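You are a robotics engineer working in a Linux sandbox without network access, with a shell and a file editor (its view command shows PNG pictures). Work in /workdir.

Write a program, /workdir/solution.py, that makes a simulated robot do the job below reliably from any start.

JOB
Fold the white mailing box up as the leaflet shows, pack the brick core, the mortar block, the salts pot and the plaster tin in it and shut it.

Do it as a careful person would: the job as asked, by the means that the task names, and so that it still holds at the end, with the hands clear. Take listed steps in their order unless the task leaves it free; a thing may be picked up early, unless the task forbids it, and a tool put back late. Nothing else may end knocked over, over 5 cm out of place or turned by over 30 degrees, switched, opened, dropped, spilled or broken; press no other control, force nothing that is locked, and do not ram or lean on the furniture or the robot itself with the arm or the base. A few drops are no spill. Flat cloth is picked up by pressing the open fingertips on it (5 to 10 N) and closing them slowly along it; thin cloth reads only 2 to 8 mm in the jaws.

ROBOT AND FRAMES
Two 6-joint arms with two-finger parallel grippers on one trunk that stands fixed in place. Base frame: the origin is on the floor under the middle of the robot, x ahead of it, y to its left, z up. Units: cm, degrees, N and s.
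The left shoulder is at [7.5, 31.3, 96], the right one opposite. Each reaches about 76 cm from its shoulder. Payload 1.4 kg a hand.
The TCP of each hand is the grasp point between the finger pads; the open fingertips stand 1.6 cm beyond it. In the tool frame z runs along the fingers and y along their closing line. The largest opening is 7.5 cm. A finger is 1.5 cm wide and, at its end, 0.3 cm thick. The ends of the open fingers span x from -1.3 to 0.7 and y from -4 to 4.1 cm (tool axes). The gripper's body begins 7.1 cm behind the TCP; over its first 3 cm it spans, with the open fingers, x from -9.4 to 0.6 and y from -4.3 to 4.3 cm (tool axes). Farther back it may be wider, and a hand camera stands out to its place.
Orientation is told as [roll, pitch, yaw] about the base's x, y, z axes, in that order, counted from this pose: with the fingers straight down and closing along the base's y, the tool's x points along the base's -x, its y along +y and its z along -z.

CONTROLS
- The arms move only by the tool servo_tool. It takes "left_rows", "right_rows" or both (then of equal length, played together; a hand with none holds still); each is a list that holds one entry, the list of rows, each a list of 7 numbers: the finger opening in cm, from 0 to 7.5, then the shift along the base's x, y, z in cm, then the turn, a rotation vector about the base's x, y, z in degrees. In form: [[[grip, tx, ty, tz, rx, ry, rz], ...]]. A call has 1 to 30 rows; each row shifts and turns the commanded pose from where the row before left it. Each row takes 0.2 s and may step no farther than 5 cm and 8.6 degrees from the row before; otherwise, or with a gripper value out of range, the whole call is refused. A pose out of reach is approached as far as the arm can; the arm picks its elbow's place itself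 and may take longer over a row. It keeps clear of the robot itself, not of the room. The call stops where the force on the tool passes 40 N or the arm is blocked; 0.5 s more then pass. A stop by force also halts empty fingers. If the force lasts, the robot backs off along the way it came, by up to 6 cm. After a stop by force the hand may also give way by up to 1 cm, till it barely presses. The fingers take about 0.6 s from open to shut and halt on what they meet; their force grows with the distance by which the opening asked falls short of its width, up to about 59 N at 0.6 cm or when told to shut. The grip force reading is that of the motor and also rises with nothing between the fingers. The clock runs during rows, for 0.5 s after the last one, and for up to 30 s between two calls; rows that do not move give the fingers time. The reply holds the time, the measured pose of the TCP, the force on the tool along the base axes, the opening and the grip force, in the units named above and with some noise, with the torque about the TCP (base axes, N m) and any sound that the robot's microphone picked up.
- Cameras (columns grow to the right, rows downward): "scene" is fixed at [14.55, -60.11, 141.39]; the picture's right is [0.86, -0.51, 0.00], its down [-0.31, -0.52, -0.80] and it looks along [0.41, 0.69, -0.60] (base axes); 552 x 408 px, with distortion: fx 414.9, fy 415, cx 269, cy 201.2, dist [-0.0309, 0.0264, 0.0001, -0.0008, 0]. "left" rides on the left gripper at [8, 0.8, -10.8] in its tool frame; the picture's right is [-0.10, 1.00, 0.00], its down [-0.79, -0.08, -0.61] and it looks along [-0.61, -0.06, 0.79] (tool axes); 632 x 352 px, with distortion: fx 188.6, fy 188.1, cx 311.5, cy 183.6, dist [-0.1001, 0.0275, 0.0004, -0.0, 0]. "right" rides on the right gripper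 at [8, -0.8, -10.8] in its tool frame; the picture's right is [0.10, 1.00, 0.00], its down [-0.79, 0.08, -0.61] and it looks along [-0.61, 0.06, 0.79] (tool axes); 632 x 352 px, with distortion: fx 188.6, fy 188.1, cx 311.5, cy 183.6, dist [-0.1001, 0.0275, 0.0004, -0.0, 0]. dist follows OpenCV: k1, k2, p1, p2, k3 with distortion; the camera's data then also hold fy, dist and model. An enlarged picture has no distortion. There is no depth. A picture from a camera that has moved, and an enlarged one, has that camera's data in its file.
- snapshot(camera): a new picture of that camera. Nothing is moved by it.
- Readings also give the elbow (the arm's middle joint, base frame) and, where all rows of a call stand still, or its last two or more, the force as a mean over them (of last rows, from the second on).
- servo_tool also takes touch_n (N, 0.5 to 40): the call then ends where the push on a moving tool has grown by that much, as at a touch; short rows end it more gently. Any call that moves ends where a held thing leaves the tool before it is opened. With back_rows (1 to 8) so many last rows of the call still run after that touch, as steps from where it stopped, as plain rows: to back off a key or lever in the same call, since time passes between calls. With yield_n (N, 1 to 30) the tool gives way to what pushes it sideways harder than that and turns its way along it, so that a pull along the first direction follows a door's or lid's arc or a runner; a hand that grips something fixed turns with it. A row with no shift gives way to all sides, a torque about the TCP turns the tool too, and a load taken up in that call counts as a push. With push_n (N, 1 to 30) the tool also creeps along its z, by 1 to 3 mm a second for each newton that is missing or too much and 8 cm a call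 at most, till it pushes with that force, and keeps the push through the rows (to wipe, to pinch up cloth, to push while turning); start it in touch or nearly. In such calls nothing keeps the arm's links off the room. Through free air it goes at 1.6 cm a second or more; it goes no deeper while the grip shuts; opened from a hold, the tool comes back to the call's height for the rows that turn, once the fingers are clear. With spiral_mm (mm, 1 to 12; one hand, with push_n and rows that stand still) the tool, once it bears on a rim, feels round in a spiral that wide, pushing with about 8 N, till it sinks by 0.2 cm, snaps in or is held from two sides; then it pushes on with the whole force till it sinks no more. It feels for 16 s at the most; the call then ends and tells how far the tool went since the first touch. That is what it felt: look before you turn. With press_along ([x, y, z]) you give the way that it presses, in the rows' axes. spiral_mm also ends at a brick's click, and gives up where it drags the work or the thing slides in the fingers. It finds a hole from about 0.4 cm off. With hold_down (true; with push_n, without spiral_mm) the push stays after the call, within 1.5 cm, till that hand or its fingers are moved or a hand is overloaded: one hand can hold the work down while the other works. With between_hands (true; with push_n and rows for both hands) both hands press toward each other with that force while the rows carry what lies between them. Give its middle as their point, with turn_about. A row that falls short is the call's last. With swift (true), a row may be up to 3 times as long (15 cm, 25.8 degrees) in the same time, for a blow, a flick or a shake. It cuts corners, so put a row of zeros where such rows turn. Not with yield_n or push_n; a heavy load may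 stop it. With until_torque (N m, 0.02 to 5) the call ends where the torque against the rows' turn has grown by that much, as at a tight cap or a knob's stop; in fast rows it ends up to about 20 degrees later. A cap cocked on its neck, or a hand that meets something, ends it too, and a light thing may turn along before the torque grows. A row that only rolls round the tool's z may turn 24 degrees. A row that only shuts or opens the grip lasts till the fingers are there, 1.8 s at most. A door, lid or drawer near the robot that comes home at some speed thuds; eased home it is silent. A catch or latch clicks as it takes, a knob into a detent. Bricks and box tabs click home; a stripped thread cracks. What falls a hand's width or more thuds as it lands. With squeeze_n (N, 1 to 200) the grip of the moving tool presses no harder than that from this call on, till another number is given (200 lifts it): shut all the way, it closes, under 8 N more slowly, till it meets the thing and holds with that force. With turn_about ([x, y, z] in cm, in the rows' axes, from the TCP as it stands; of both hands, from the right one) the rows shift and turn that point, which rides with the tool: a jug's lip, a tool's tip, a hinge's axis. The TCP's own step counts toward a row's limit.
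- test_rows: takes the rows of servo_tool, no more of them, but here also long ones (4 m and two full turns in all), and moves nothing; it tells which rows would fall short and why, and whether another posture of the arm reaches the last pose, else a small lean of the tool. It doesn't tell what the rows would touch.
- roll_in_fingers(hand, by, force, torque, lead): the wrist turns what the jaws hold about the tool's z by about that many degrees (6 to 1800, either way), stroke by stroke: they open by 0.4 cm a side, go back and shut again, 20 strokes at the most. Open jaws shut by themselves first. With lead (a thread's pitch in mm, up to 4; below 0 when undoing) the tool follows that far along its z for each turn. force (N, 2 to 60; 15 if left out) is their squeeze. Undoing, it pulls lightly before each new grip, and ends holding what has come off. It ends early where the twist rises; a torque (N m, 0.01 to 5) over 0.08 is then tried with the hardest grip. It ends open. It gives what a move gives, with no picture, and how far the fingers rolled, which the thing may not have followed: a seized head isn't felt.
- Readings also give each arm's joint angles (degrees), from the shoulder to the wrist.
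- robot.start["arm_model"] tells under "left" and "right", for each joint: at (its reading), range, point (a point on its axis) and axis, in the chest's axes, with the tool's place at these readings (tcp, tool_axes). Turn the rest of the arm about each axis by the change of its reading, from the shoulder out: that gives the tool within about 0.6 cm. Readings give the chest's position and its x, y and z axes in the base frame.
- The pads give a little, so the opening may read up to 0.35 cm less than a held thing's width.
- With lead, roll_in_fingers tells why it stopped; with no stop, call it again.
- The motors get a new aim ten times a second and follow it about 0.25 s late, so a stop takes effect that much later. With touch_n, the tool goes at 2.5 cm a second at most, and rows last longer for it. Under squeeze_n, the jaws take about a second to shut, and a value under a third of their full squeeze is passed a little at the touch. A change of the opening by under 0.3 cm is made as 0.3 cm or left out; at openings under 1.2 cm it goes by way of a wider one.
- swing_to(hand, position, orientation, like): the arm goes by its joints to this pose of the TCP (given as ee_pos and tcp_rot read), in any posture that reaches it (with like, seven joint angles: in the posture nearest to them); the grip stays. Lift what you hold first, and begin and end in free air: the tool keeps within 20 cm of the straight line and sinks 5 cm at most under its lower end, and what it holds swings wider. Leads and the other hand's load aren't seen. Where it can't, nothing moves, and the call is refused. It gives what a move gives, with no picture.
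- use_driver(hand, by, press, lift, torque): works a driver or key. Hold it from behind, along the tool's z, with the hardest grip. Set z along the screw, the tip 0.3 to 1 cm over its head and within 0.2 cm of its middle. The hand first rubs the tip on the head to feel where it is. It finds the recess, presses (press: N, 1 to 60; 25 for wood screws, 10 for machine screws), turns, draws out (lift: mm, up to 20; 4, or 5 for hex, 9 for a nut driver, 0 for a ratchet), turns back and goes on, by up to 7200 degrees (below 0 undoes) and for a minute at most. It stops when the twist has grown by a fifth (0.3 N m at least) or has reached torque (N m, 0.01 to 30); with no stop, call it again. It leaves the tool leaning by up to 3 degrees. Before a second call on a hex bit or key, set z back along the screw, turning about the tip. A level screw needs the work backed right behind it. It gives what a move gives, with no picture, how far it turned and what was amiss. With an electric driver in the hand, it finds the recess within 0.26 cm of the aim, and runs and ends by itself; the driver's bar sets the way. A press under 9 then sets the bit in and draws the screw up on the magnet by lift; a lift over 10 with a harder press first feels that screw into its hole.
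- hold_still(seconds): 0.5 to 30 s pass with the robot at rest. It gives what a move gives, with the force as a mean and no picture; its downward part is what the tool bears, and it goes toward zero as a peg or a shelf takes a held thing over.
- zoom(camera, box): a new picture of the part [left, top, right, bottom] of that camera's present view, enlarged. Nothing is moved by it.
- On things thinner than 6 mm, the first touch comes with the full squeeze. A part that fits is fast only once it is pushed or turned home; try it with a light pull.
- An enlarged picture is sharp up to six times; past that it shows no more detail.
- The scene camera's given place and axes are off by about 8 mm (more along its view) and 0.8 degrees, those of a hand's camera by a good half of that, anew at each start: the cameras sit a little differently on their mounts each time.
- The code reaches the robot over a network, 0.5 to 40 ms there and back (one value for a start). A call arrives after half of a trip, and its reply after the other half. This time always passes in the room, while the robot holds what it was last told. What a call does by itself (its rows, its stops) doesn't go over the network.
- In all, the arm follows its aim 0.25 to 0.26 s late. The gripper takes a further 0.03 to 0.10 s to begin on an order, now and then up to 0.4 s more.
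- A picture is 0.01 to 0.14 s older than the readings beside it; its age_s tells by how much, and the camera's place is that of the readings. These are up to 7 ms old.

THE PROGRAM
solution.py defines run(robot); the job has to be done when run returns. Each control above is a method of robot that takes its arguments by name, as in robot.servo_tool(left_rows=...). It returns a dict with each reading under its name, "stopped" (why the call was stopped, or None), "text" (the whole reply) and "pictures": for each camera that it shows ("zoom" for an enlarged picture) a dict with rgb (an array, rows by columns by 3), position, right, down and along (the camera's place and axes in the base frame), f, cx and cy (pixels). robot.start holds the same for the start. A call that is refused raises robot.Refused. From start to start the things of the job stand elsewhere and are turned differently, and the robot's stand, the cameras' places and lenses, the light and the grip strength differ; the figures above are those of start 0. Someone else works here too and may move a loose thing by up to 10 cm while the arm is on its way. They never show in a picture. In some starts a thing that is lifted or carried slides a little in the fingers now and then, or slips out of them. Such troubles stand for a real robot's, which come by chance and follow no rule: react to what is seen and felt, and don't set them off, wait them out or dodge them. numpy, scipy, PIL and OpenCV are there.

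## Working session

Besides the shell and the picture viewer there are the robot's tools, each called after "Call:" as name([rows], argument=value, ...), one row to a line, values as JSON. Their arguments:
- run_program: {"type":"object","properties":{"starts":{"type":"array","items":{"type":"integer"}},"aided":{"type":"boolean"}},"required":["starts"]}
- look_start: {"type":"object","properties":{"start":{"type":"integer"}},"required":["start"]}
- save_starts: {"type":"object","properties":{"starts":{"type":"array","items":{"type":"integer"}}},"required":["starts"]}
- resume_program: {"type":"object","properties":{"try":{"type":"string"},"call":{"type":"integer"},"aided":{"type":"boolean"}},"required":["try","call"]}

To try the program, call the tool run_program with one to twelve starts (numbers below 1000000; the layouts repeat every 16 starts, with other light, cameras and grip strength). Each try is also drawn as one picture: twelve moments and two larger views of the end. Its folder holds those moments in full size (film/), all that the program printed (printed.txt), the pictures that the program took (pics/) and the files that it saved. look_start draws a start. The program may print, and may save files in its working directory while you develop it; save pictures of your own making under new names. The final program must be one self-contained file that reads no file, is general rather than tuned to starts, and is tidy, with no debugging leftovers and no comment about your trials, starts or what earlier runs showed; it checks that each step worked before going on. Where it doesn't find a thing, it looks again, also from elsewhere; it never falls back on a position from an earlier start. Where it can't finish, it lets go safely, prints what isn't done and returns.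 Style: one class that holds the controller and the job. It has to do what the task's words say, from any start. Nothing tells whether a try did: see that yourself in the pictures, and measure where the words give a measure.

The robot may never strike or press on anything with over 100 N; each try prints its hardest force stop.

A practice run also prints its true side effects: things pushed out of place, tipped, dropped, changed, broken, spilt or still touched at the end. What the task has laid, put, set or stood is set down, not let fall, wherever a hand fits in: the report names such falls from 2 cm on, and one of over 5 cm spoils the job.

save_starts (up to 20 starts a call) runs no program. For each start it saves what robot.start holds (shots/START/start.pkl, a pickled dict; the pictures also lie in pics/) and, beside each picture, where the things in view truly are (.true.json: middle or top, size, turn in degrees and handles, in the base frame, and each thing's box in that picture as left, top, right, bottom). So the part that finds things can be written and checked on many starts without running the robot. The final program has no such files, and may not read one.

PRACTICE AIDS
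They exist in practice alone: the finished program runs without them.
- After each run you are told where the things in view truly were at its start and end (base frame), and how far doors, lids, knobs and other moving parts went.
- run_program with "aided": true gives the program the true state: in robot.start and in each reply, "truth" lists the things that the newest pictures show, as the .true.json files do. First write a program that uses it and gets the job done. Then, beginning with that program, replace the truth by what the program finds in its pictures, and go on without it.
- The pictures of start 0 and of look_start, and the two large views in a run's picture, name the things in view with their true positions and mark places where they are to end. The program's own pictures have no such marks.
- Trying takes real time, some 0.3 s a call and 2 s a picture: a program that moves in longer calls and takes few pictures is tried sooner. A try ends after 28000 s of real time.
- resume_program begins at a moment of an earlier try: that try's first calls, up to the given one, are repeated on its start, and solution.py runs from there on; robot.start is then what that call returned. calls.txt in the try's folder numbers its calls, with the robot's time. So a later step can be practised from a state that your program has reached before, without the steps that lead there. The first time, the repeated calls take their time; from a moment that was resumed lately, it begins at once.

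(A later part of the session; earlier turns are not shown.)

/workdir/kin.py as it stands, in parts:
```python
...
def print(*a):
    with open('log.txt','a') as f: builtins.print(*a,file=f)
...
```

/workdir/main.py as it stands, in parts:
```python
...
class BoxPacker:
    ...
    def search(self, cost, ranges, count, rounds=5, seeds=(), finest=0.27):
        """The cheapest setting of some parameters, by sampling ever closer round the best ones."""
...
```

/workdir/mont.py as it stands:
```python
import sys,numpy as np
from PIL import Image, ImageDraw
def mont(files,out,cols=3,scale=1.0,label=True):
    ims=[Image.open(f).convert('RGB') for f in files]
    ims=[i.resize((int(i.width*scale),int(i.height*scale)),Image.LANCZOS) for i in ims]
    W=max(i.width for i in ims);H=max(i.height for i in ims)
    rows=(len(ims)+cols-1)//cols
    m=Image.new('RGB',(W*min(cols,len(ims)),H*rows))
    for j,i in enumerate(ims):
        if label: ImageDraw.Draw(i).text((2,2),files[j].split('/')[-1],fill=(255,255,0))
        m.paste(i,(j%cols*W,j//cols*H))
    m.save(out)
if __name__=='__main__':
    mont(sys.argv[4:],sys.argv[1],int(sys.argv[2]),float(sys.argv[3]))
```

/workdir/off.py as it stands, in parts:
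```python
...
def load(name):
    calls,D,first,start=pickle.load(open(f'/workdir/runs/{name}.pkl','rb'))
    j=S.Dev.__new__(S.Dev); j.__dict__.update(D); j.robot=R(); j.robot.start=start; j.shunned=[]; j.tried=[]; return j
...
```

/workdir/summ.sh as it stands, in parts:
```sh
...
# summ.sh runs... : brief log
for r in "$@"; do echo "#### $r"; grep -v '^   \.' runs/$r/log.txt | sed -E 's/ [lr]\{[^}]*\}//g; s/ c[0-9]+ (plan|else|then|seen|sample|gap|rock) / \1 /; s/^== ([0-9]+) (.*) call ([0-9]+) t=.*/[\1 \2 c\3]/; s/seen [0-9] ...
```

View /tmp/sec.png

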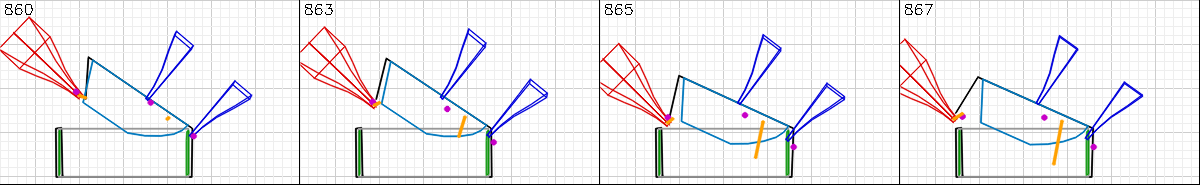

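```bash
cd /workdir; for s in 85 86; do grep -A200 '^== 1 ' runs/069_start$s/log.txt | head -36 | cut -c1-160; echo; done
```

```text
== 1 raise_side side- call 32 t=65 cpu=5
 c32 plan 5.4 r{place:2.2 slant:34 flip:-0.068} l{u:0.0066 v:3.4 heading:-112 lean:-29 effort:0.87}
   . c35 l z0.4 -0.2 0.3 0.4 F -1.7 -0.1 -14.2 g 6.07 | at=52.8,8.8,19/0
   . c36 l z0.2 -0.3 0.3 0.5 F -3.1 0.7 -23.1 g 6.07 | 
   . c46 r z0.6 -0.2 -0.1 0.3 F 0.7 0.9 -5.6 g 3.98 | 
   . c47 r z0.7 0.1 -0.5 0.2 F 6.3 2.0 -5.9 g 4.05 | 
   . c48 r z0.8 -0.1 -0.6 0.0 F 10.6 2.8 -4.3 g 4.08 | 
   . c49 r z0.7 -0.0 -0.7 0.0 F 9.4 0.7 -4.6 g 4.06 | 
   . c50 r z0.7 -0.0 -0.7 0.0 F 9.5 0.7 -4.6 g 4.06 | at=52.9,8.8,19/0
   . c51 r z3.0 3.3 -1.6 -0.6 F -0.4 0.2 -0.2 g 4.0 | at=53.1,8.9,20/0
 c57 seen 115-4 all 335-8 s-=1 fe-=-0 be-=0 
== 2 raise_side side- AGAIN2 call 57 t=118 cpu=18
 c57 plan 10.1 r{place:1.8 slant:35 flip:-0.67} l{u:-1 v:3.4 heading:-109 lean:-33 effort:0.81}
   . c60 l z0.5 0.0 0.5 0.3 F -1.9 -0.3 -13.3 g 6.07 | 
   . c61 l z0.3 0.0 0.4 0.5 F -3.2 0.3 -21.7 g 6.07 | 
   . c66 r | at=53.1,8.8,20/0
   . c68 r z0.6 0.1 -0.3 0.2 F 0.9 1.4 -5.5 g 4.0 | 
   . c69 r z0.6 0.1 -0.6 0.1 F 6.7 2.6 -6.4 g 4.05 | 
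   . c70 r z0.7 -0.1 -0.8 0.0 F 9.8 2.5 -3.7 g 4.08 | 
   . c71 r z0.6 -0.0 -0.8 -0.0 F 10.1 0.8 -4.6 g 4.08 | 
   . c72 r z0.6 0.0 -0.8 -0.0 F 9.8 1.2 -5.4 g 4.06 | 
   . c73 r z3.0 3.2 -1.8 -0.7 F -1.3 -0.2 0.5 g 4.0 | at=53.5,8.9,21/0
 c79 seen 118-4 all 353-10 s-=1 fe-=-0 be-=0 
== 3 raise_side side- AGAIN3 call 79 t=162 cpu=32
 c79 plan 18.2 l{place:-4.3 slant:-35 flip:-0.46} r{u:-1 v:-3.5 heading:98 lean:-45 effort:0.8}
 c79 setback the hands can't get there
 c82 seen 114-6 all 350-14 s-=0 fe-=-0 be-=0 
== 4 raise_side side- AGAIN4 call 82 t=162 cpu=44
 c82 plan 24.4 l{place:-4.5 slant:-35 flip:-0.08} r{u:1.2 v:-3.5 heading:89 lean:-45 effort:0.8}
 c82 setback the hands can't get there
 c85 seen 115-4 all 355-10 s-=0 fe-=0 be-=0 
== 5 raise_side side- AGAIN5 call 85 t=162 cpu=56
 c85 plan 18.8 l{place:-4.4 slant:-35 flip:-0.59} r{u:-0.74 v:-3.5 heading:97 lean:-45 effort:0.8}
 c85 setback the hands can't get there
 c88 seen 116-5 all 357-12 s-=0 fe-=0 be-=0 
== 6 raise_side side- AGAIN6 call 88 t=162 cpu=68

== 1 raise_side side- call 31 t=61 cpu=4
 c31 plan 10.9 r{place:-4.5 slant:35 flip:-0.97} l{u:1 v:1.5 heading:-112 lean:-45 effort:0.91}
   . c34 l z0.3 0.1 0.2 0.2 F -1.2 -0.0 -13.3 g 5.98 | at=51.1,3.8,26/0
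   . c35 l z-0.1 0.0 0.1 0.3 F -1.8 -0.3 -23.7 g 5.98 | 
   . c42 r z0.6 0.0 -0.2 0.2 F 0.2 0.7 -4.6 g 3.93 | 
   . c43 r z0.7 0.5 -0.5 0.2 F 5.5 1.5 -5.3 g 3.98 | 
   . c44 r z0.8 -0.2 -0.5 0.1 F 10.2 1.9 -4.0 g 4.0 | 
   . c45 r z0.7 -0.1 -0.5 0.0 F 9.2 0.1 -4.1 g 4.0 | 
   . c46 r z3.3 3.3 -1.3 -0.4 F -0.4 0.3 -0.2 g 3.93 | 
   . c49 l z8.8 0.2 -0.1 0.8 F -0.4 -0.3 -0.8 g 6.01 | 
 c52 seen 113-4 all 290-12 s-=1 fe-=-0 be-=-0 
== 2 raise_side side- AGAIN2 call 52 t=110 cpu=17
 c52 plan 8.9 r{place:-4.3 slant:35 flip:-0.011} l{u:4.8 v:3.5 heading:-108 lean:-29 effort:0.81}
   . c56 l z0.2 -0.2 0.2 0.2 F -0.6 -0.7 -13.2 g 5.99 | 
   . c57 l z-0.1 -0.3 0.1 0.3 F -1.3 -0.3 -21.0 g 5.98 | 
   . c67 r z0.6 0.0 -0.1 0.2 F 0.2 0.0 -3.9 g 3.93 | at=51.1,3.7,26/0
   . c68 r z0.7 0.2 -0.3 0.1 F 5.8 1.0 -4.9 g 3.96 | 
   . c69 r z0.7 -0.1 -0.4 -0.0 F 9.9 1.3 -3.6 g 4.0 | at=51.1,3.8,26/0
   . c70 r z0.7 -0.1 -0.4 -0.0 F 9.7 0.3 -4.0 g 4.0 | 
   . c71 r z3.4 3.4 -1.0 -0.3 F -0.5 -0.2 0.4 g 3.93 | at=51.2,3.8,26/0
 c77 seen 98-2 all 281-12 s-=1 fe-=-0 be-=-0 
== 3 raise_side side- AGAIN3 call 77 t=166 cpu=31
 c77 plan 9.8 r{place:-4.2 slant:35 flip:-0.086} l{u:-1 v:3.5 heading:-118 lean:-45 effort:0.89}
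   . c81 l z0.3 0.2 0.1 0.2 F -1.1 -1.0 -15.0 g 5.98 | 
   . c82 l z-0.0 0.1 -0.0 0.2 F -1.9 -0.5 -23.9 g 5.98 | 
   . c87 r z1.0 -0.7 0.1 -0.3 F 0.2 -0.6 0.8 g 3.93 | 
   . c89 r z0.5 0.1 -0.2 0.1 F 0.3 0.9 -5.0 g 3.93 | 
   . c90 r z0.6 0.3 -0.4 0.1 F 5.8 1.2 -5.1 g 3.98 | 
   . c91 r z0.8 -0.2 -0.4 0.0 F 9.4 1.3 -3.5 g 4.0 | 
   . c92 r z0.7 -0.1 -0.5 -0.1 F 10.0 0.5 -4.0 g 4.0 | 
   . c93 r z0.6 -0.1 -0.5 -0.0 F 9.2 0.1 -4.1 g 4.0 | 
   . c94 r z3.3 3.3 -1.3 -0.4 F -0.6 0.3 -0.5 g 3.93 | 
 c100 seen 108-2 all 292-8 s-=1 fe-=0 be-=-0 
== 4 raise_side side- AGAIN4 call 100 t=219 cpu=45
 c100 plan 10.0 r{place:-4.5 slant:35 flip:-0.76} l{u:3.2 v:3.5 heading:-112 lean:-39 effort:0.8}
   . c104 l z0.3 0.2 0.1 0.2 F -0.9 -0.9 -12.8 g 5.99 | 
```

```bash
cd /workdir; cat > prysum.py <<'EOF'
import sys,re,glob
for r in sorted(sum((glob.glob('runs/'+a) for a in sys.argv[1:]),[])):
    L=open(r+'/log.txt').read().split('\n'); st={}
    for i,l in enumerate(L):
        if l.startswith('=='): side=l.split()[3] if len(l.split())>3 else ''
        if '|' in l:
            for k,v in re.findall(r'(\S+)=(-?\d+)\b',l.split('|')[-1]): st[k]=v
        m=re.search(r'plan (\S+) (\w)\{place:(\S+) slant:(\S+) flip:(\S+)\} \w\{u:(\S+) v:(\S+) heading:(\S+) lean:(\S+)',l)
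        if m:
            h=m[2]; rows=[]; best=0
            for k in L[i+1:]:
                if not k.startswith('   '):
                    if 'POOR' in k: continue
                    break
                g=re.search(r'c\d+ '+h+r' z(\S+) (\S+) (\S+) (\S+) F (\S+) (\S+) (\S+)',k)
                if g: rows.append(g.groups())
                for kk,v in re.findall(r'(s[+-])=(-?\d+)\b',k):
                    if kk[1]==side[-1]: best=max(best,int(v))
            if len(rows)>2:
                a,b=rows[0],[x for x in rows if float(x[0])<1.3][-1] if any(float(x[0])<1.3 for x in rows) else rows[0]
                print(r[10:],side[-1],h,'from',st.get('s'+side[-1],0),'c',m[1],'pl',m[3],'sl',m[4],'fl','+' if float(m[5])>0 else '-','land z',a[0],'| z',b[0],'miss',*b[1:4],'F',*b[4:],'->',best)
EOF
python3 prysum.py '069*' '068*' | column -t | tr -s ' '
```

```text
bash: column: command not found
```

```bash
cd /workdir; python3 prysum.py '069*' '068*' | grep -v '^8[56]' | sed -e 's/from //' -e 's/land //' -e 's/miss //'
```

```text
tart80 - r 0 c 3.9 pl 4.2 sl 29 fl - z 0.4 | z 0.4 -0.3 -0.8 -0.2 F 9.6 1.2 -4.7 -> 42
tart87 - l 0 c 5.0 pl -4.1 sl -28 fl - z 0.3 | z 0.4 0.2 0.9 -0.4 F 9.2 0.1 -1.9 -> 50
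tart87 + l 0 c 3.2 pl 2.1 sl 24 fl - z 0.7 | z 0.2 0.3 0.1 0.1 F -9.5 -0.3 -3.0 -> 0
tart87 + r 0 c 2.6 pl -4.4 sl -31 fl - z 0.2 | z 0.3 0.0 0.0 0.2 F -9.4 -0.1 -2.8 -> 55
tart81 - r 0 c 3.4 pl 4.5 sl 27 fl - z 0.4 | z 0.5 -0.3 -0.3 -0.2 F 9.3 -0.1 -3.6 -> 46
tart81 + l 0 c 4.4 pl 2.9 sl 29 fl + z 0.3 | z 0.5 -0.2 -0.3 0.3 F -8.8 0.7 -3.3 -> 0
tart81 + l 0 c 4.1 pl 4.5 sl 28 fl + z 0.4 | z 0.5 -0.3 -0.5 0.3 F -8.5 1.1 -3.4 -> 0
tart81 + l 0 c 4.4 pl 4.5 sl 34 fl + z 0.4 | z 0.7 -0.3 -0.4 0.4 F -9.4 0.1 -2.9 -> 47
tart82 + l 0 c 1.6 pl 4.3 sl -1.3 fl + z 0.2 | z 0.4 -0.1 -0.3 0.3 F -8.9 0.3 -3.8 -> 44
tart82 - r 0 c 2.2 pl 4.3 sl 25 fl - z 0.2 | z 0.4 -0.2 -0.5 -0.2 F 9.5 0.5 -5.4 -> 0
tart82 - r 0 c 3.5 pl 4.5 sl 24 fl - z 0.3 | z 0.4 -0.3 -0.5 -0.2 F 9.3 0.2 -3.8 -> 0
tart82 - r 0 c 2.9 pl 4 sl 30 fl - z 0.3 | z 0.4 -0.1 -0.4 -0.1 F 9.2 0.1 -4.6 -> 48
tart83 - l 0 c 7.3 pl 2.4 sl -19 fl + z 0.5 | z 0.6 -0.3 0.1 0.1 F 9.3 -0.1 -3.6 -> 6
tart83 - l 6 c 9.3 pl 1 sl -8.2 fl + z 0.3 | z 0.5 -0.2 0.0 -0.0 F 9.7 -0.1 -2.5 -> 79
tart84 - l 0 c 4.4 pl -1.9 sl -26 fl + z 0.4 | z 0.5 -0.1 0.6 -0.1 F 10.2 -2.6 -7.8 -> 13
tart84 + r 0 c 3.0 pl -3.9 sl -24 fl - z 0.5 | z 1.1 -5.0 -0.4 -2.1 F -0.2 -0.6 -3.0 -> 0
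tart84 + r 0 c 4.4 pl -2.4 sl -29 fl - z 0.4 | z 1.1 -4.6 -0.1 -2.1 F -1.2 -0.8 -1.7 -> 0
tart84 + r 0 c 3.9 pl -4.5 sl -28 fl - z 0.4 | z 0.5 -0.1 0.1 0.3 F -9.3 0.1 -3.0 -> 47
tart85 - r 0 c 5.4 pl 2.2 sl 34 fl - z 0.6 | z 0.7 -0.0 -0.7 0.0 F 9.5 0.7 -4.6 -> 0
tart85 - r 0 c 10.1 pl 1.8 sl 35 fl - z 0.6 | z 0.6 0.0 -0.8 -0.0 F 9.8 1.2 -5.4 -> 0
tart86 - r 0 c 10.9 pl -4.5 sl 35 fl - z 0.6 | z 0.7 -0.1 -0.5 0.0 F 9.2 0.1 -4.1 -> 0
tart86 - r 0 c 8.9 pl -4.3 sl 35 fl - z 0.6 | z 0.7 -0.1 -0.4 -0.0 F 9.7 0.3 -4.0 -> 0
tart86 - r 0 c 9.8 pl -4.2 sl 35 fl - z 1.0 | z 0.6 -0.1 -0.5 -0.0 F 9.2 0.1 -4.1 -> 0
tart86 - r 0 c 10.0 pl -4.5 sl 35 fl - z 1.0 | z 0.7 -0.1 -0.5 -0.0 F 9.3 -0.0 -3.2 -> 0
tart86 - r 0 c 10.8 pl -4.4 sl 35 fl - z 1.0 | z 0.7 -0.2 -0.4 -0.0 F 9.2 -0.0 -3.2 -> 0
tart86 - r 0 c 10.3 pl -4.5 sl 35 fl - z 1.0 | z 0.7 -0.1 -0.3 -0.0 F 9.3 0.1 -3.9 -> 0
tart86 - r 0 c 11.4 pl -4.5 sl 35 fl - z 0.9 | z 0.7 -0.1 -0.5 -0.1 F 9.5 0.2 -3.7 -> 0
tart86 - r 0 c 12.8 pl -4.5 sl 35 fl - z 0.9 | z 0.7 -0.2 -0.4 -0.1 F 9.6 0.4 -3.1 -> 0
tart86 - l 0 c 12.4 pl -4.5 sl -35 fl - z 0.7 | z 0.6 0.1 0.5 0.2 F 9.2 -0.3 -7.8 -> 0
tart86 - r 0 c 13.0 pl -1.3 sl 35 fl - z 0.5 | z 0.7 -0.1 0.0 -0.0 F 9.0 -0.3 -2.6 -> 0
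tart88 + r 0 c 2.5 pl -4.1 sl -14 fl + z 0.4 | z 1.0 -3.9 -0.7 -2.1 F -2.5 0.8 -4.1 -> 9
tart88 + l 9 c 6.0 pl 4.5 sl 26 fl - z 0.8 | z 0.4 -0.0 -0.2 0.3 F -8.3 -0.4 -4.5 -> 7
tart88 + r 7 c 5.7 pl -4.5 sl -9.4 fl - z 0.3 | z 0.5 -0.2 0.3 0.4 F -9.3 -0.3 -4.3 -> 56
tart89 + l 0 c 5.2 pl 4.3 sl 13 fl + z 0.4 | z 0.6 -0.2 -0.0 0.4 F -8.9 0.0 -4.5 -> 8
tart89 + l 8 c 7.4 pl 2.4 sl 1.8 fl + z 0.1 | z 0.3 -0.4 -0.2 0.2 F -9.3 -0.0 -4.6 -> 58
tart90 + r 0 c 5.2 pl 4.5 sl 35 fl + z 0.8 | z 0.8 -0.5 0.1 0.4 F -9.3 0.2 -4.6 -> 0
tart90 + r 0 c 6.6 pl 4.5 sl 35 fl + z 0.6 | z 0.7 -0.5 0.3 0.3 F -9.3 0.0 -4.6 -> 0
tart90 + l 0 c 7.7 pl -0.08 sl -30 fl + z 0.4 | z 0.6 0.0 -0.3 -0.0 F -9.3 0.2 -3.7 -> 0
tart90 + l 0 c 7.7 pl -4.1 sl -13 fl + z 0.4 | z 0.5 0.0 -0.4 0.0 F -9.5 0.0 -3.9 -> 0
tart90 + l 0 c 9.9 pl 1.1 sl -26 fl + z 0.4 | z 0.6 0.1 -0.3 -0.0 F -9.7 0.2 -3.4 -> 48
tart91 - l 0 c 4.4 pl -4 sl -16 fl + z 0.3 | z 0.5 -0.2 0.4 -0.1 F 9.4 -0.2 -3.1 -> 12
tart92 - r 0 c 3.5 pl 2.2 sl 22 fl - z 0.4 | z 0.5 -0.3 -0.4 -0.1 F 9.4 0.2 -3.2 -> 45
tart92 + l 0 c 3.1 pl 4.5 sl 22 fl + z 0.2 | z 0.4 -0.2 -0.1 0.2 F -9.1 -0.4 -1.9 -> 42
tart93 - l 0 c 5.0 pl -0.76 sl -30 fl + z 0.4 | z 0.4 -0.1 0.5 -0.2 F 9.7 -1.8 -5.4 -> 42
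tart93 + r 0 c 2.8 pl -3.9 sl -32 fl - z 0.5 | z 0.6 -0.1 0.2 0.5 F -9.1 0.3 -3.8 -> 47
```

```bash
cd /workdir; grep -n -i "drag" src_059/*.py runs/060_start21/solution.py | head; for r in runs/060_start{21,19,18,0}; do echo "# $r"; grep -m1 -B1 -A14 'SLIDE' $r/log.txt | cut -c1-170; done
```

```text
runs/060_start21/solution.py:896:    def dragging(self, stages):
runs/060_start21/solution.py:1376:            self.bend(*self.team_up([self.dragging(stages)], may_slide=False))
# runs/060_start21
 c35 plan 5.1 r{place:3.0 slant:34.2 flip:-0.5} l{u:1.0 v:3.5 heading:-18.7 lean:-6.4 tip:0.0}
 c35 else 2.1 r{place:-0.9 slant:26.2 flip:-0.9} l{u:4.7 v:3.5 heading:-130.6 lean:-29.0 tip:0.0} SLIDE{x:-8.1 y:0.3 turn:10.2}
 c35 plan 1.0 l{u:-5.0 v:3.9 heading:-47.9 lean:-2.0 tip:0.0}
   . c40 l | at=52.8,8.9,19/0
   . c41 l z0.1 -0.1 -0.1 -0.0 F 0.1 0.3 -5.9 g 6.05 | 
   . c42 l z0.2 -0.0 -0.4 0.1 F -2.4 1.1 -6.7 g 6.07 | at=51.9,8.7,19/0
   . c43 l z0.2 -0.0 -0.1 0.1 F -2.6 1.4 -5.1 g 6.05 | at=50.8,8.7,19/0
   . c44 l z0.3 -0.1 0.1 0.2 F -2.6 1.3 -4.9 g 6.05 | at=49.3,8.8,19/0
   . c45 l z0.3 0.3 0.1 0.2 F -2.9 1.2 -4.9 g 6.05 | at=48.0,8.7,20/0
   . c46 l | at=47.9,8.7,20/0
   POSE OFF [45.06  8.35 28.55] [47.9, 8.7] 20.0
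 c49 check 707/717  @ 48.1 8.0 18.9
 c49 then 1.8 r{place:2.0 slant:28.0 flip:-0.8} l{u:2.0 v:3.4 heading:11.0 lean:0.8 tip:0.0}
   . c52 l z-0.4 -0.1 0.2 0.3 F -0.9 1.3 -26.0 g 6.03 | 
   . c61 r z0.2 -0.0 -0.2 -0.1 F 0.4 0.3 -3.8 g 3.94 | 
   . c62 r z0.2 0.6 -0.6 -0.3 F 4.9 0.6 -3.0 g 3.98 | 
# runs/060_start19
 c35 plan 8.0 r{place:3.4 slant:33.0 flip:0.2} l{u:1.8 v:0.7 heading:68.2 lean:2.8 tip:0.0}
 c35 else 1.9 l{place:-2.6 slant:-11.8 flip:0.3} r{u:4.0 v:-3.5 heading:12.9 lean:1.2 tip:0.0} SLIDE{x:-5.9 y:-2.9 turn:-7.0}
 c35 plan 0.4 l{u:-5.0 v:-0.8 heading:42.8 lean:-0.9 tip:0.0}
   . c40 l | at=50.1,3.3,-29/0
   . c45 l z0.1 -0.0 0.1 -0.0 F 0.2 -0.2 -5.0 g 6.11 | 
   . c46 l z0.2 -0.0 0.1 0.1 F -1.5 -2.0 -5.6 g 6.11 | at=49.3,3.0,-30/0
   . c47 l z0.2 -0.0 -0.2 0.1 F -1.6 -1.7 -5.1 g 6.11 | at=48.1,2.4,-30/0
   . c48 l z0.2 0.2 -0.1 0.1 F -1.3 -1.9 -6.7 g 6.11 | at=47.3,1.8,-31/0
   . c49 l z0.2 0.1 0.0 0.1 F -1.6 -1.9 -6.6 g 6.11 | at=46.4,1.4,-31/0
   . c50 l | at=46.2,1.3,-31/0
   POSE OFF [ 43.33   0.39 -36.86] [46.2, 1.3] -31.0
 c53 check 683/686  @ 45.2 1.2 -31.7
 c53 then 2.1 l{place:-2.2 slant:-11.3 flip:0.3} r{u:4.3 v:-3.5 heading:3.9 lean:0.2 tip:0.0}
   . c57 r z-0.6 0.3 0.7 0.1 F 0.3 2.2 -25.3 g 5.87 | 
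   . c65 l z0.1 -0.0 0.4 -0.1 F 0.3 -0.7 -3.9 g 3.89 | 
   . c66 l z0.3 0.3 0.5 -0.1 F 6.1 -0.7 -4.2 g 3.96 | 
# runs/060_start18
 c282 plan 7.8 r{about x:21.4 about y:14.1 heading:-79.8 follow:0.4} l{u:2.9 v:5.7 heading:43.5 lean:-16.3 tip:0.0}
 c282 else 1.8 r{about x:10.9 about y:-2.9 heading:-95.8 follow:0.4} l{u:5.3 v:6.0 heading:-110.7 lean:-13.3 tip:0.0} SLIDE{x:7.3 y:-1.7 turn:3.9}
 c282 plan 2.0 r{u:-2.7 v:-2.6 heading:64.1 lean:-2.5 tip:0.0}
   . c292 r z0.3 -0.1 -0.1 0.0 F 0.1 0.0 -4.6 g 5.98 | 
   . c293 r z0.3 -0.1 -0.3 0.0 F 2.3 -0.9 -4.8 g 6.01 | at=32.7,-4.5,18/0
   . c294 r z0.3 0.0 -0.1 0.0 F 2.4 -0.9 -5.5 g 5.98 | at=33.7,-4.6,19/0
   . c295 r z0.3 0.1 0.1 0.0 F 2.3 -1.2 -5.2 g 5.98 | at=34.7,-4.8,19/0
   . c296 r z0.2 0.1 0.2 0.0 F 2.1 -1.4 -4.8 g 5.98 | at=35.6,-5.1,20/0
   POSE OFF [38.46 -5.63 20.77] [35.6, -5.1] 20.0
 c300 check 542/604  @ 35.1 -4.9 20.0
 c300 then 1.5 r{about x:11.9 about y:-2.2 heading:-94.5 follow:0.2} l{u:6.0 v:5.5 heading:-102.4 lean:-3.4 tip:0.0}
   . c304 l z-0.2 -0.1 0.2 -0.0 F 0.2 -0.6 -15.0 g 5.88 | 
   . c314 r z1.9 0.9 -0.4 0.1 F 0.9 0.1 -0.5 | fe-=-14
   . c315 r z1.8 0.9 -0.3 0.1 F 0.4 -0.2 0.7 | fe-=4
   . c316 r z1.7 0.4 -0.2 -0.0 F 0.4 0.4 -0.8 | fe-=-2
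   . c317 r z1.5 -0.2 0.1 -0.1 F 0.0 -0.1 1.2 | fe-=8
# runs/060_start0
```

View /workdir/runs/069_start85/film/01_38s.png

```text
The path /workdir/runs/069_start85/film/01_38s.png does not exist. Please provide a valid path.
```

```bash
cd /workdir; sed -n 896,916p runs/060_start21/solution.py; ls runs/069_start85/film; python3 mont.py /tmp/m.png 2 1 runs/069_start85/film/00_0s.png runs/069_start86/film/00_0s.png
```

```text
    def dragging(self, stages):
        """Slide the card through these states with the open fingertips on its floor."""
        press, ranges = self.pressing("base", (-5, 5), (-4, 4), 5, 6)

        def build(a):
            ways, dislike = press(a)
            hover, near, down = ways
            for box in stages()[1:]:
                turned, offset = slid(self.box, box[:3] - self.box[:3], box[5] - self.box[5])
                near, hover, at = (way._replace(p=apply(turned, way.p) + offset, R=turned @ way.R, box=box)
                                   for way in (ways[1], ways[0], down))
                ways.append(at._replace(force=down.force + 2.5 * unit(at.p - ways[-1].p), step=1))
            return ways + [near._replace(step=0.3), hover], dislike

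        return build, ranges

    def prying(self, name, spans, places, angle, press, lift, follow=0.6, undercut=6):
        """Lift a panel off the table by the friction of one fingertip against its edge.

        The spans lead from the crease to that edge; the creases between them give a little.
        """
00_0s.png
01_8s.png
02_24s.png
03_45s.png
04_65s.png
05_91s.png
06_105s.png
07_140s.png
08_174s.png
09_212s.png
10_237s.png
11_274s.png
```

View /tmp/m.png

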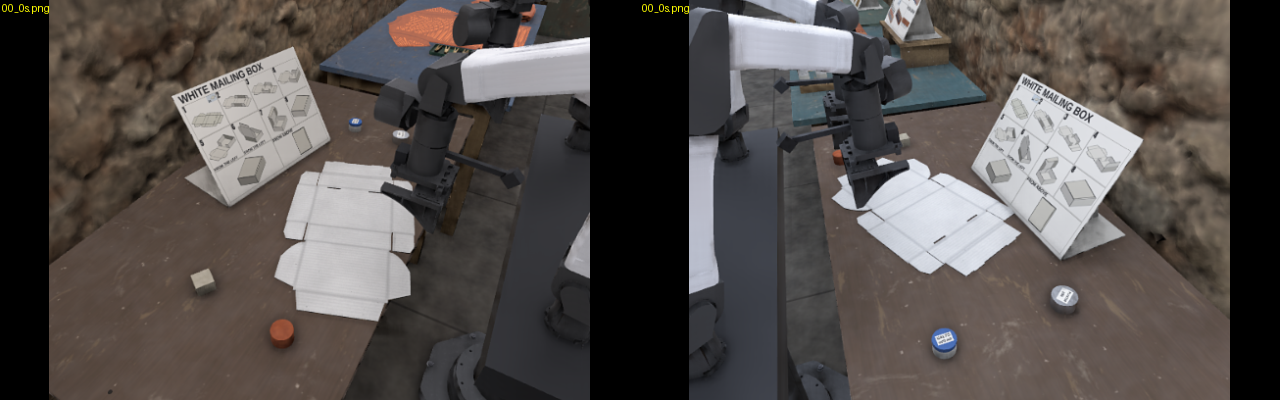

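```bash
cd /workdir; grep -n "mortar" runs/069_start83/log.txt | head -8 | cut -c1-150; awk '/^== 19 pack/,/^== 21 /' runs/069_start83/log.txt | cut -c1-200; cat > _a.py <<'EOF'
import pickle,sys
import main as M
last=None
with open('runs/069_start83/rec.pkl','rb') as f:
    try:
        while 1:
            r=pickle.load(f); t=r['truth'].get('mortar block')
            if t and (last is None or max(abs(a-b) for a,b in zip(t['centre'],last))>0.3): print(r['call'],t['centre'],t.get('tilt')); last=t['centre']
    except EOFError: pass
EOF
python3 _a.py
```

```text
5: c31 sample mortar block scene 0.9 35.3,22.4,16 true 35.7,22.5,105
385:== 19 pack mortar block call 722 t=1303 cpu=306
387: c724 sample mortar block left 0.25 27.7,28.0,-23 true 68.5,16.0,-162
388: c725 sample mortar block right 0.11 37.7,11.6,-18 true 68.5,16.0,-162
389: c726 sample mortar block scene 0.093 36.5,8.6,13 true 68.5,16.0,-162
390: c726 setback the mortar block isn't there
392:== 20 pack mortar block AGAIN2 call 729 t=1312 cpu=312
393: c730 sample mortar block scene 0.35 41.1,-1.1,19 true 68.5,16.0,-162
== 19 pack mortar block call 722 t=1303 cpu=306
 c722 plan 3.8 l{heading:-75 lean:-42 turn:18 u:-0.065 v:-0.023}
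 c724 sample mortar block left 0.25 27.7,28.0,-23 true 68.5,16.0,-162
 c725 sample mortar block right 0.11 37.7,11.6,-18 true 68.5,16.0,-162
 c726 sample mortar block scene 0.093 36.5,8.6,13 true 68.5,16.0,-162
 c726 setback the mortar block isn't there
 c729 seen 499-148 all 499-148 
== 20 pack mortar block AGAIN2 call 729 t=1312 cpu=312
 c730 sample mortar block scene 0.35 41.1,-1.1,19 true 68.5,16.0,-162
 c732 sample mortar block left 0.4 43.2,-5.3,34 true 68.5,16.0,-162
 c734 sample mortar block right 0.31 38.9,6.0,-42 true 68.5,16.0,-162
 c736 sample mortar block left 0.35 74.1,7.1,-37 true 68.5,16.0,-162
 c738 sample mortar block right 0.37 39.4,6.2,-43 true 68.5,16.0,-162
 c740 sample mortar block left 0.38 72.1,15.2,50 true 68.5,16.0,-162
 c742 sample mortar block right 0.24 60.9,-43.5,-5 true 68.5,16.0,-162
 c742 setback the mortar block can't be found
 c745 seen 332-61 all 332-61 
== 21 pack mortar block AGAIN3 call 745 t=1335 cpu=315
1 [35.7, 22.5, 75.4] 0
270 [33.7, 21.5, 75.4] 0
271 [30.1, 19.2, 75.4] 0
272 [22.0, 16.5, 3.1] 77
273 [66.6, 15.1, 3.4] 83
274 [68.5, 16.0, 2.0] 90
```

```bash
cd /workdir; sed -n '/^== 3 /,/^== 7 /p' runs/069_start83/log.txt | grep -v '^   \.' | cut -c1-220; grep -E 'c2(6[5-9]|7[0-3]) ' runs/069_start83/log.txt | cut -c1-160
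```

```text
== 3 raise_side side+ call 113 t=216 cpu=40
 c113 plan 5.7 r{place:-4.5 slant:-35 flip:-0.43} l{u:-2 v:3.5 heading:-93 lean:-27 effort:0.87}
 c113 else 4.3 r{place:-4.5 slant:-28 flip:-0.78} l{u:-3 v:3.5 heading:-66 lean:-25 effort:0.9} SLIDE{x:-6 y:-0.75 turn:-4.3}
   ## c129 stopped stopped in row 3 (right hand): the arm was blocked (hand on something outside); the commanded pose is now the measured one
 c134 setback stopped in row 3 (right hand): the arm was blocked (hand on something outside); the commanded pose is now the measured one
 c137 seen 116-1 all 567-26 s+=-0 fe+=-0 be+=0 
== 4 raise_side side+ AGAIN2 call 137 t=254 cpu=50
 c137 plan 4.6 r{place:-4.5 slant:-31 flip:-0.16} l{u:-2 v:3.4 heading:43 lean:0.89 effort:1}
 c137 else 2.7 r{place:-4.5 slant:-29 flip:-0.81} l{u:-3.8 v:2.9 heading:45 lean:10 effort:0.99} SLIDE{x:-5.7 y:0.73 turn:-3}
 c137 plan 1.6 l{u:-13 v:0.18 heading:-0.48 flip:0.39}
 c155 seen 590-28 all 590-28 
 c155 then 1.9 r{place:-4.5 slant:-15 flip:-0.72} l{u:-3.1 v:3.5 heading:54 lean:7.4 effort:1}
 c179 seen 97-2 all 419-11 s+=23 fe+=0 be+=0 
 c179 plan 1.7 r{place:-4.9 slant:-25 spin:97 lean:22 follow:7.6} l{u:-2.6 v:2.7 heading:51 lean:-18 effort:1}
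 c221 seen 165-20 all 617-64 s+=94 fe+=-21 be+=-33 WRONG fe+=-21/-33 
== 5 fold_ear front ear+ call 221 t=381 cpu=73
 c221 plan 5.1 r{about x:29 about y:-27 heading:-23 follow:0.36} l{u:-2.2 v:6 heading:-123 lean:-16 effort:1}
 c221 else 4.0 r{about x:29 about y:-21 heading:-9.1 follow:0.56} l{u:-0.68 v:4.3 heading:12 lean:-10 effort:1} SLIDE{x:2.7 y:-2.6 turn:15}
 c252 seen 12-0 all 496-19 fe+=90 
 c257 seen 17-0 all 694-41 fe+=90 
== 6 fold_ear back ear+ call 257 t=445 cpu=85
 c257 plan 15.9 l{about x:-20 about y:-13 heading:-124 follow:0.71} r{u:-4.6 v:-5.7 heading:65 lean:-37 effort:0.9}
 c257 else 9.6 l{about x:-32 about y:30 heading:-128 follow:0.24} r{u:-5.4 v:-6 heading:-32 lean:-9.6 effort:0.84} SLIDE{x:-0.46 y:-2.8 turn:40}
 c257 plan 0.3 l{u:-13 v:4 heading:-1.1 flip:0.22}
   ## c273 heard: thud, thud
 c277 seen 576-22 all 576-22 
 c277 then 6.5 l{about x:-28 about y:-7.9 heading:-59 follow:0.73} r{u:-1.6 v:-4 heading:-20 lean:-0.97 effort:0.97}
 c309 seen 13-2 all 298-15 be+=87 
 c314 seen 26-2 all 489-19 be+=87 
== 7 fold_ear front ear- call 314 t=560 cpu=115
   . c268 l z3.1 0.1 0.1 -0.1 F -0.0 -0.2 0.3 | 
   . c269 l z3.1 -0.1 -0.1 -0.1 F 0.0 0.0 0.1 g 0.22 | at=43.9,3.0,-25/0
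   . c270 l z3.1 0.1 0.1 -0.1 F -0.2 -0.3 0.3 g 0.22 | at=44.1,2.2,-15/0
   . c271 l z3.1 -0.0 0.1 -0.1 F -0.2 -0.3 0.8 g 0.22 | at=43.8,1.6,-5/0
   . c272 l z3.1 -0.1 0.2 -0.0 F -0.2 -0.4 1.3 g 0.22 | at=43.8,1.1,5/0
   ## c273 heard: thud, thud
   . c273 l | at=43.8,1.0,6/0
```

```bash
cd /workdir; cat > costs.py <<'EOF'
import sys,re,glob
for r in sorted(sum((glob.glob('runs/'+a) for a in sys.argv[1:]),[])):
    out=[]; 
    L=open(r+'/log.txt').read().split('\n'); skip=0
    for i,l in enumerate(L):
        if l.startswith('=='):
            w=l.split(); step=(w[2][-4:]+' '+' '.join(w[3:5])).replace(' call','').replace('side side','s').replace('_ear ','').replace('front ear','fe').replace('back ear','be').replace('AGAIN','#')
        m=re.search(r'c\d+ (plan|else|then) (\S+)',l)
        if m:
            if m[1]=='else':
                s=re.search(r'SLIDE\{x:(\S+) y:(\S+) turn:(\S+)\}',l); out.append(f'(->{m[2]} '+','.join(f'{float(x):.0f}' for x in s.groups())+')')
            elif m[1]=='then': out.append(f'THEN {m[2]}')
            elif float(m[2])>4.5: out.append(f'| {step} {m[2]}')
    print(r[10:],' '.join(out)[:700])
EOF
python3 costs.py '069_start8[1-489]' '069_start9*'; grep -h 'stopped\|setback' runs/069_start*/log.txt | grep setback | sed -E 's/ c[0-9]+ setback //; s/row [0-9]+//; s/\((left|right) hand\)//' | cut -c1-70 | sort | uniq -c | sort -rn
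```

```text
tart81 | s+ #4 4.6 (->4.3 -6,-3,-23) | fe+ 12.9 (->4.1 -5,-6,-30) THEN 4.8 | be+ 4.7 (->5.7 8,-4,24) | be+ 5.1 (->5.1 5,-0,13) | fe- 11.5 (->3.5 7,3,32) THEN 3.6 | be- 7.5 (->6.0 4,-3,-21) THEN 4.8 | ront inner 5.6 (->4.5 -7,-1,-2) | back back 6.0 (->0.6 1,-3,13) THEN 0.3 | flap flap #2 130.4 (->44.1 4,14,-40) THEN 59.9 | flap flap #3 41.7 (->18.9 2,-14,-25) THEN 16.5 | flap flap #4 16.0 (->8.4 -7,-6,-14) THEN 7.7 | shut lid #3 80.1 (->2.1 -5,4,19) THEN 1.7 | shut lid #10 6.8 (->2.1 -7,4,12) THEN 1.5
tart82 | fe+ 9.6 (->6.5 -2,-8,-16) THEN 7.0 | be+ 5.8 (->5.3 -0,6,-11) | be- 21.1 (->6.1 5,3,-20) THEN 6.6 | ront inner 5.3 (->4.5 -6,-2,-10) | wing wing+ 29.7 (->1.3 -0,-1,18) THEN 1.1 | wing wing- 9.4 (->1.9 4,-3,-8) THEN 1.7
tart83 | s- 7.3 | s- #2 9.3 | s+ 5.7 (->4.3 -6,-1,-4) | s+ #2 4.6 (->2.7 -6,1,-3) THEN 1.9 | fe+ 5.1 (->4.0 3,-3,15) | be+ 15.9 (->9.6 -0,-3,40) THEN 6.5 | fe- 4.8 (->4.3 1,6,22) | wing wing+ 32.7 (->1.7 2,-2,17) THEN 1.3 | wing wing- 11.9 (->2.1 4,-2,-11) THEN 1.6
tart84 | fe+ 5.4 (->6.7 1,-1,-1) | be+ 7.3 (->6.1 -4,-6,24) | fe- 10.9 (->4.5 5,-8,34) THEN 2.7 | ront inner #7 5.6 (->5.1 -2,4,12) | ront inner #8 5.6 (->5.9 -6,-4,-27) | ront inner #9 4.9 (->5.2 -4,5,-33) | ront inner #10 5.1 (->5.6 -4,2,2)
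tart88 | s+ #2 6.0 | s+ #3 5.7 | s- 18.1 (->3.4 1,-5,-27) THEN 2.7 | s- 4.6 (->3.5 1,-1,-0) | fe+ 5.5 (->4.7 -4,-2,19) | be+ 7.3 (->5.8 -2,10,29) THEN 5.3 | fe- 7.7 (->2.2 3,-6,18) THEN 1.4 | be- 11.9 (->3.7 7,-1,-8) THEN 3.3 | ront inner 5.3 (->4.2 -2,-0,6) | ront inner #2 4.8 (->5.3 -8,1,-26) | ront inner #4 5.8 (->4.8 -8,3,-21) | ront inner #5 4.9 (->4.7 -6,2,-11)
tart89 | s+ 5.2 | s+ #2 7.4 | s+ #2 4.9 | s- 6.2 (->3.4 5,2,6) THEN 2.8 | s- #2 5.5 (->5.3 -0,6,11) | fe+ 9.9 (->3.2 -2,-5,-28) THEN 2.4 | fe- 5.0 (->3.9 4,2,11) | be- 11.1 (->6.2 9,-4,2) THEN 5.5 | ront inner 5.3 (->4.5 -5,9,-14) | ront inner #2 5.5 (->4.8 -11,7,-12) | ront inner #3 4.6 (->5.0 -4,4,4) | shut lid #3 67.5 (->2.5 -10,4,-2) THEN 2.7 | shut lid #4 33.0 (->3.3 -7,1,-12) THEN 3.0 | shut lid #5 38.7 (->2.4 5,8,2) THEN 1.7
tart90 | s+ 5.2 | s+ #2 5.9 | s+ #3 6.6 | s+ #4 6.4 | s+ #5 7.7 | s+ #5 6.0 | s+ #6 7.7 | s+ #7 9.9 | s- 28.2 (->4.0 -7,-6,-26) THEN 2.5 | be+ 5.1 (->3.7 5,-8,-16) | fe- 9.7 (->5.3 2,-5,-37) THEN 5.3 | be- 5.7 (->5.7 4,4,12) | ront front 50.7 (->1.9 0,-1,38) THEN 0.7 | ront inner 5.1 (->3.7 -4,2,11) | ront inner #2 5.8 (->4.3 -4,0,6) THEN 3.5 | ront inner #3 5.5 (->5.4 -1,5,9) | back back 5.3 (->0.6 6,5,-4) THEN 0.3 | wing wing+ 18.7 (->2.2 6,4,28) THEN 1.2 | pack plaster tin 5.6 (->1.5 -6,-5,-18) THEN 1.7
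tart91 | s- 5.9 | s+ 5.4 (->4.4 -8,-2,-9) | s+ #2 5.3 (->3.7 -8,1,-18) THEN 2.5 | fe+ 4.6 (->4.6 0,2,2) | be+ 8.1 (->5.6 -1,3,40) THEN 5.0 | fe- 13.0 (->3.7 3,-3,40) THEN 2.9 | be- 11.2 (->5.0 6,2,-39) THEN 4.6 | ront inner 5.6 (->4.9 -5,0,12) | ront inner #2 5.4 (->4.0 -3,2,29) | ront inner #3 4.9 (->5.6 -4,-6,-2)
tart92 | fe+ 15.6 (->6.4 -8,2,-23) THEN 5.5 | be+ 4.7 (->4.9 6,-1,17) | fe- 8.2 (->3.6 4,-2,32) THEN 2.8 | be- 8.3 (->5.0 5,-4,-30) THEN 4.7 | wing wing+ 29.2 (->1.7 -5,-4,11) THEN 1.1 | wing wing- 12.5 (->2.4 6,-4,-8) THEN 1.4
tart93 | s- 5.0 | fe- 7.6 (->4.3 7,-5,35) THEN 2.4 | wing wing+ 17.8 (->1.6 -1,-3,12) THEN 1.3 | wing wing- 9.4 (->2.6 4,-5,-16) THEN 2.0
     13 the card didn't move as it should
     10 the hands can't get there
      9 the mortar block can't be found
      7 stopped in  : the arm was blocked (hand on something outside); the com
      4 stopped in  : the force on the tool passed its limit at 40 N (the read
      2 the arm would meet the other arm
      1 the mortar block isn't there
      1 the box isn't where it was
      1 stopped in  : the held thing left the tool; the commanded pose is now 
      1 stopped in  : the force on the tool passed its limit at 59 N (the read
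      1 stopped in  : the force on the tool passed its limit at 46 N (the read
```

```bash
cd /workdir; tail -22 runs/069_start89/log.txt | cut -c1-170; echo; tail -24 runs/069_start91/log.txt | cut -c1-170; echo;  tail -20 runs/069_start88/log.txt | cut -c1-170; echo; tail -16 runs/069_start84/log.txt | cut -c1-170
```

```text
   . c1058 l z12.0 -0.1 -0.7 0.4 F -0.6 1.7 -0.8 | 
   . c1059 l z11.6 0.2 -0.2 0.1 F -0.3 0.5 -2.5 | back=8 flap=108
   . c1060 l z8.9 -0.2 0.4 -0.7 F -0.4 0.6 -1.9 | back=1 lid=98 flap=121
   . c1061 l z9.6 -0.1 -0.4 -0.2 F 0.1 -0.1 -0.6 | lid=93 flap=113
   . c1062 l z8.5 -0.2 0.3 -0.2 F -0.1 0.5 0.4 | lid=80 flap=91
   . c1063 l z9.2 0.0 -0.2 0.5 F 0.5 -0.8 -1.6 | 
   . c1064 l z8.9 0.0 -0.1 0.2 F 0.1 -0.3 -2.2 | lid=82 flap=94
   . c1065 l z5.4 -0.7 0.7 -1.3 F 0.1 -0.1 0.2 g 6.19 | back=7 lid=48
   . c1066 r z12.0 0.1 -0.1 -0.1 F -0.1 0.1 0.2 | 
   . c1069 l z5.5 -0.7 0.6 -1.3 F 0.2 -0.1 0.2 g 6.19 | 
   . c1069 r z11.0 -0.0 -0.0 -0.1 F 0.5 0.1 -0.2 | 
   . c1070 l z9.1 0.3 -1.8 1.9 F -0.6 2.5 2.5 g 6.19 | 
   . c1070 r z11.1 -0.0 0.1 0.1 F 0.5 0.0 -0.1 | 
   . c1071 l z4.8 -0.8 1.4 -1.8 F 0.8 -0.9 -1.9 g 6.19 | 
   . c1071 r z11.1 0.0 0.1 0.1 F 0.4 -0.1 -0.3 | 
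   . c1072 l z11.0 0.0 0.1 -0.4 F -0.7 1.5 1.8 g 7.49 | back=12 lid=40 flap=56 at=43.9,-20.4,14/0
   . c1073 r z17.3 -0.0 -0.1 0.0 F 0.5 0.5 -0.5 | 
 c1073 setback the card didn't move as it should
 c1076 seen 149-12 all 527-198 lid=81 flap=84 w+=94 WRONG back=98/12 WRONG lid=81/39 WRONG flap=84/56 
 c1081 seen 159-47 all 570-176 lid=82 flap=87 w+=94 WRONG back=98/5 
== 28 end call 1081 t=1918 cpu=467
LEFT 0 back=5 front=90 inner=98 be-=90 fe-=90 w-=80 s-=90 lid=39 flap=56 be+=89 fe+=90 w+=90 s+=89 top=81 at=43.9,-20.4,14/0

   . c543 l z4.2 0.1 0.0 4.2 F 2.0 -3.5 -25.1 g 6.04 | s-=92 at=46.9,9.6,-3/0
   . c544 l z4.1 0.1 0.0 4.1 F 2.0 -3.4 -25.7 g 6.04 | 
   . c554 r z5.0 0.0 0.1 -0.1 F -0.4 -0.5 0.9 g 7.49 | 
   . c555 r z5.5 -0.1 -0.0 -0.2 F -0.3 1.3 0.8 g 7.49 | front=69
   . c556 r z5.3 -0.1 0.0 -0.2 F -0.6 2.3 1.6 g 6.23 | front=89
   . c557 r z3.4 0.0 -0.6 -0.2 F -0.4 -0.5 -0.5 g 4.79 | front=80 inner=78 top=49
   . c558 r z3.3 0.1 -0.5 -0.2 F -0.2 -0.7 -2.9 g 4.83 | 
   . c559 r z2.9 0.2 -0.2 0.2 F 0.1 -0.0 -3.8 g 4.79 | inner=84 top=44
   . c560 r z2.6 0.1 -0.1 0.7 F 1.1 1.4 -7.9 g 4.52 | front=83 inner=94 top=38
   . c561 r z2.3 0.2 0.0 0.6 F 1.0 1.2 -9.8 g 4.52 | inner=96
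   . c562 r z1.6 0.2 0.1 -0.0 F 0.0 -0.7 -8.7 g 4.6 | inner=102 top=34
   ## c563 stopped stopped in row 4 (right hand): the held thing left the tool; the commanded pose is now the measured one
   ## c564 stopped stopped in row 2 (right hand): the held thing left the tool; the commanded pose is now the measured one
 c569 setback stopped in row 2 (right hand): the held thing left the tool; the commanded pose is now the measured one
 c572 POOR FIT 181-423
 c572 seen 1-2 all 181-423 inner=60 WRONG inner=60/98 WRONG front=55/86 WRONG s-=83/92 WRONG be-=99/92 
 c577 POOR FIT 2-517
 c577 seen 1-26 all 2-517 inner=72 WRONG inner=72/97 WRONG front=52/86 WRONG s-=138/92 WRONG be-=99/92  YAW OFF -34/-22
 c582 POOR FIT 42-394
 c582 seen 0-2 all 42-394 inner=82 WRONG front=132/86 WRONG s-=48/92 WRONG be-=99/92  YAW OFF 30/24
 c587 POOR FIT 6-502
 c587 seen 0-0 all 6-502 inner=105 WRONG top=75/47 WRONG front=132/86 WRONG be-=99/92  YAW OFF 29/-21
== 14 end call 588 t=1118 cpu=287
LEFT 10 back=-3 front=86 inner=97 be-=92 fe-=90 s-=92 be+=90 fe+=90 s+=91 top=47 at=31.9,-33.2,-21/14

   . c684 r z0.3 -0.2 0.1 -0.2 F -0.4 -0.5 -8.6 | 
 c684 rock 0 0.9 19
   . c685 r z0.3 -0.3 0.5 -0.2 F 0.0 -1.5 -9.0 | 
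 c685 rock 5 0.93 21
   . c686 r z0.3 -0.2 0.7 -0.2 F 0.3 -2.5 -8.1 | at=43.7,-5.0,9/0
 c686 rock 10 0.99 26
   . c687 r z0.4 -0.2 0.2 -0.4 F 0.1 -0.3 -2.8 | 
   ## c689 stopped stopped in row 7 (left hand): the force on the tool passed its limit at 40 N (the readings are from after the stop); the commanded pose is now the meas
   . c695 r z6.9 0.0 -0.0 -0.1 F -0.1 0.0 0.7 g 1.5 | inner=115 top=59 at=43.2,-5.5,9/9
   . c696 r | front=88 inner=101 top=53 at=43.9,-6.5,9/11
 c699 POOR FIT 148-296
 c699 seen 0-1 all 148-296 inner=89 
 c704 POOR FIT 16-217
 c704 seen 0-18 all 16-217 inner=4 WRONG be-=91/83 WRONG front=55/88 WRONG top=33/52 WRONG inner=4/100 WRONG s-=0/88  YAW OFF 5/81
 c709 POOR FIT 12-612
 c709 seen 0-0 all 12-612 inner=105 WRONG be-=91/83 WRONG front=139/86 WRONG top=75/48 WRONG inner=105/88  YAW OFF 10/-22
 c714 POOR FIT 39-196
 c714 seen 1-22 all 39-196 inner=72 WRONG be-=91/83 WRONG front=63/52  YAW OFF 10/-11
== 16 end call 715 t=1333 cpu=312
LEFT 10 back=1 front=52 inner=71 be-=83 fe-=88 s-=84 lid=1 flap=1 be+=90 fe+=90 w+=1 s+=89 top=39 at=28.7,-32.0,-11/7

   . c841 r z1.2 0.0 -0.0 -0.2 F 0.3 -0.2 -0.6 g 4.16 | front=86 inner=96 top=49 at=43.1,-1.4,17/0
   . c842 r z0.8 0.1 -0.2 -0.2 F -0.3 -0.3 0.3 g 2.84 | front=89 inner=108 top=51
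   ## c843 stopped stopped in row 4 (left hand): the force on the tool passed its limit at 40 N (the readings are from after the stop); the commanded pose is now the meas
 c848 setback stopped in row 4 (left hand): the force on the tool passed its limit at 40 N (the readings are from after the stop); the commanded pose is now the measured 
 c851 POOR FIT 125-424
 c851 seen 12-7 all 125-424 inner=-19 WRONG inner=-19/107 WRONG top=36/56 WRONG front=77/89  YAW OFF 11/16
 c856 POOR FIT 7-209
 c856 seen 0-0 all 7-209 inner=72 WRONG inner=72/108 WRONG top=35/56 WRONG front=58/89 WRONG s-=132/88 WRONG s+=0/90 
   ## c857 stopped stopped in row 8 (right hand): the held thing left the tool; the commanded pose is now the measured one
 c862 POOR FIT 8-175
 c862 seen 0-16 all 8-175 inner=60 WRONG inner=60/108 WRONG front=72/89 WRONG s+=138/90  YAW OFF 51/-83
 c867 POOR FIT 147-602
 c867 seen 0-21 all 147-602 inner=96 WRONG top=22/56 WRONG front=52/89 WRONG s-=47/88  YAW OFF 43/14
   ## c868 stopped stopped in row 3 (right hand): the held thing left the tool; the commanded pose is now the measured one
== 21 end call 869 t=1532 cpu=234
LEFT 10 back=-1 front=89 inner=108 be-=94 fe-=90 s-=88 lid=-2 be+=89 fe+=90 s+=90 top=55 at=18.1,-52.3,-79/47
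```

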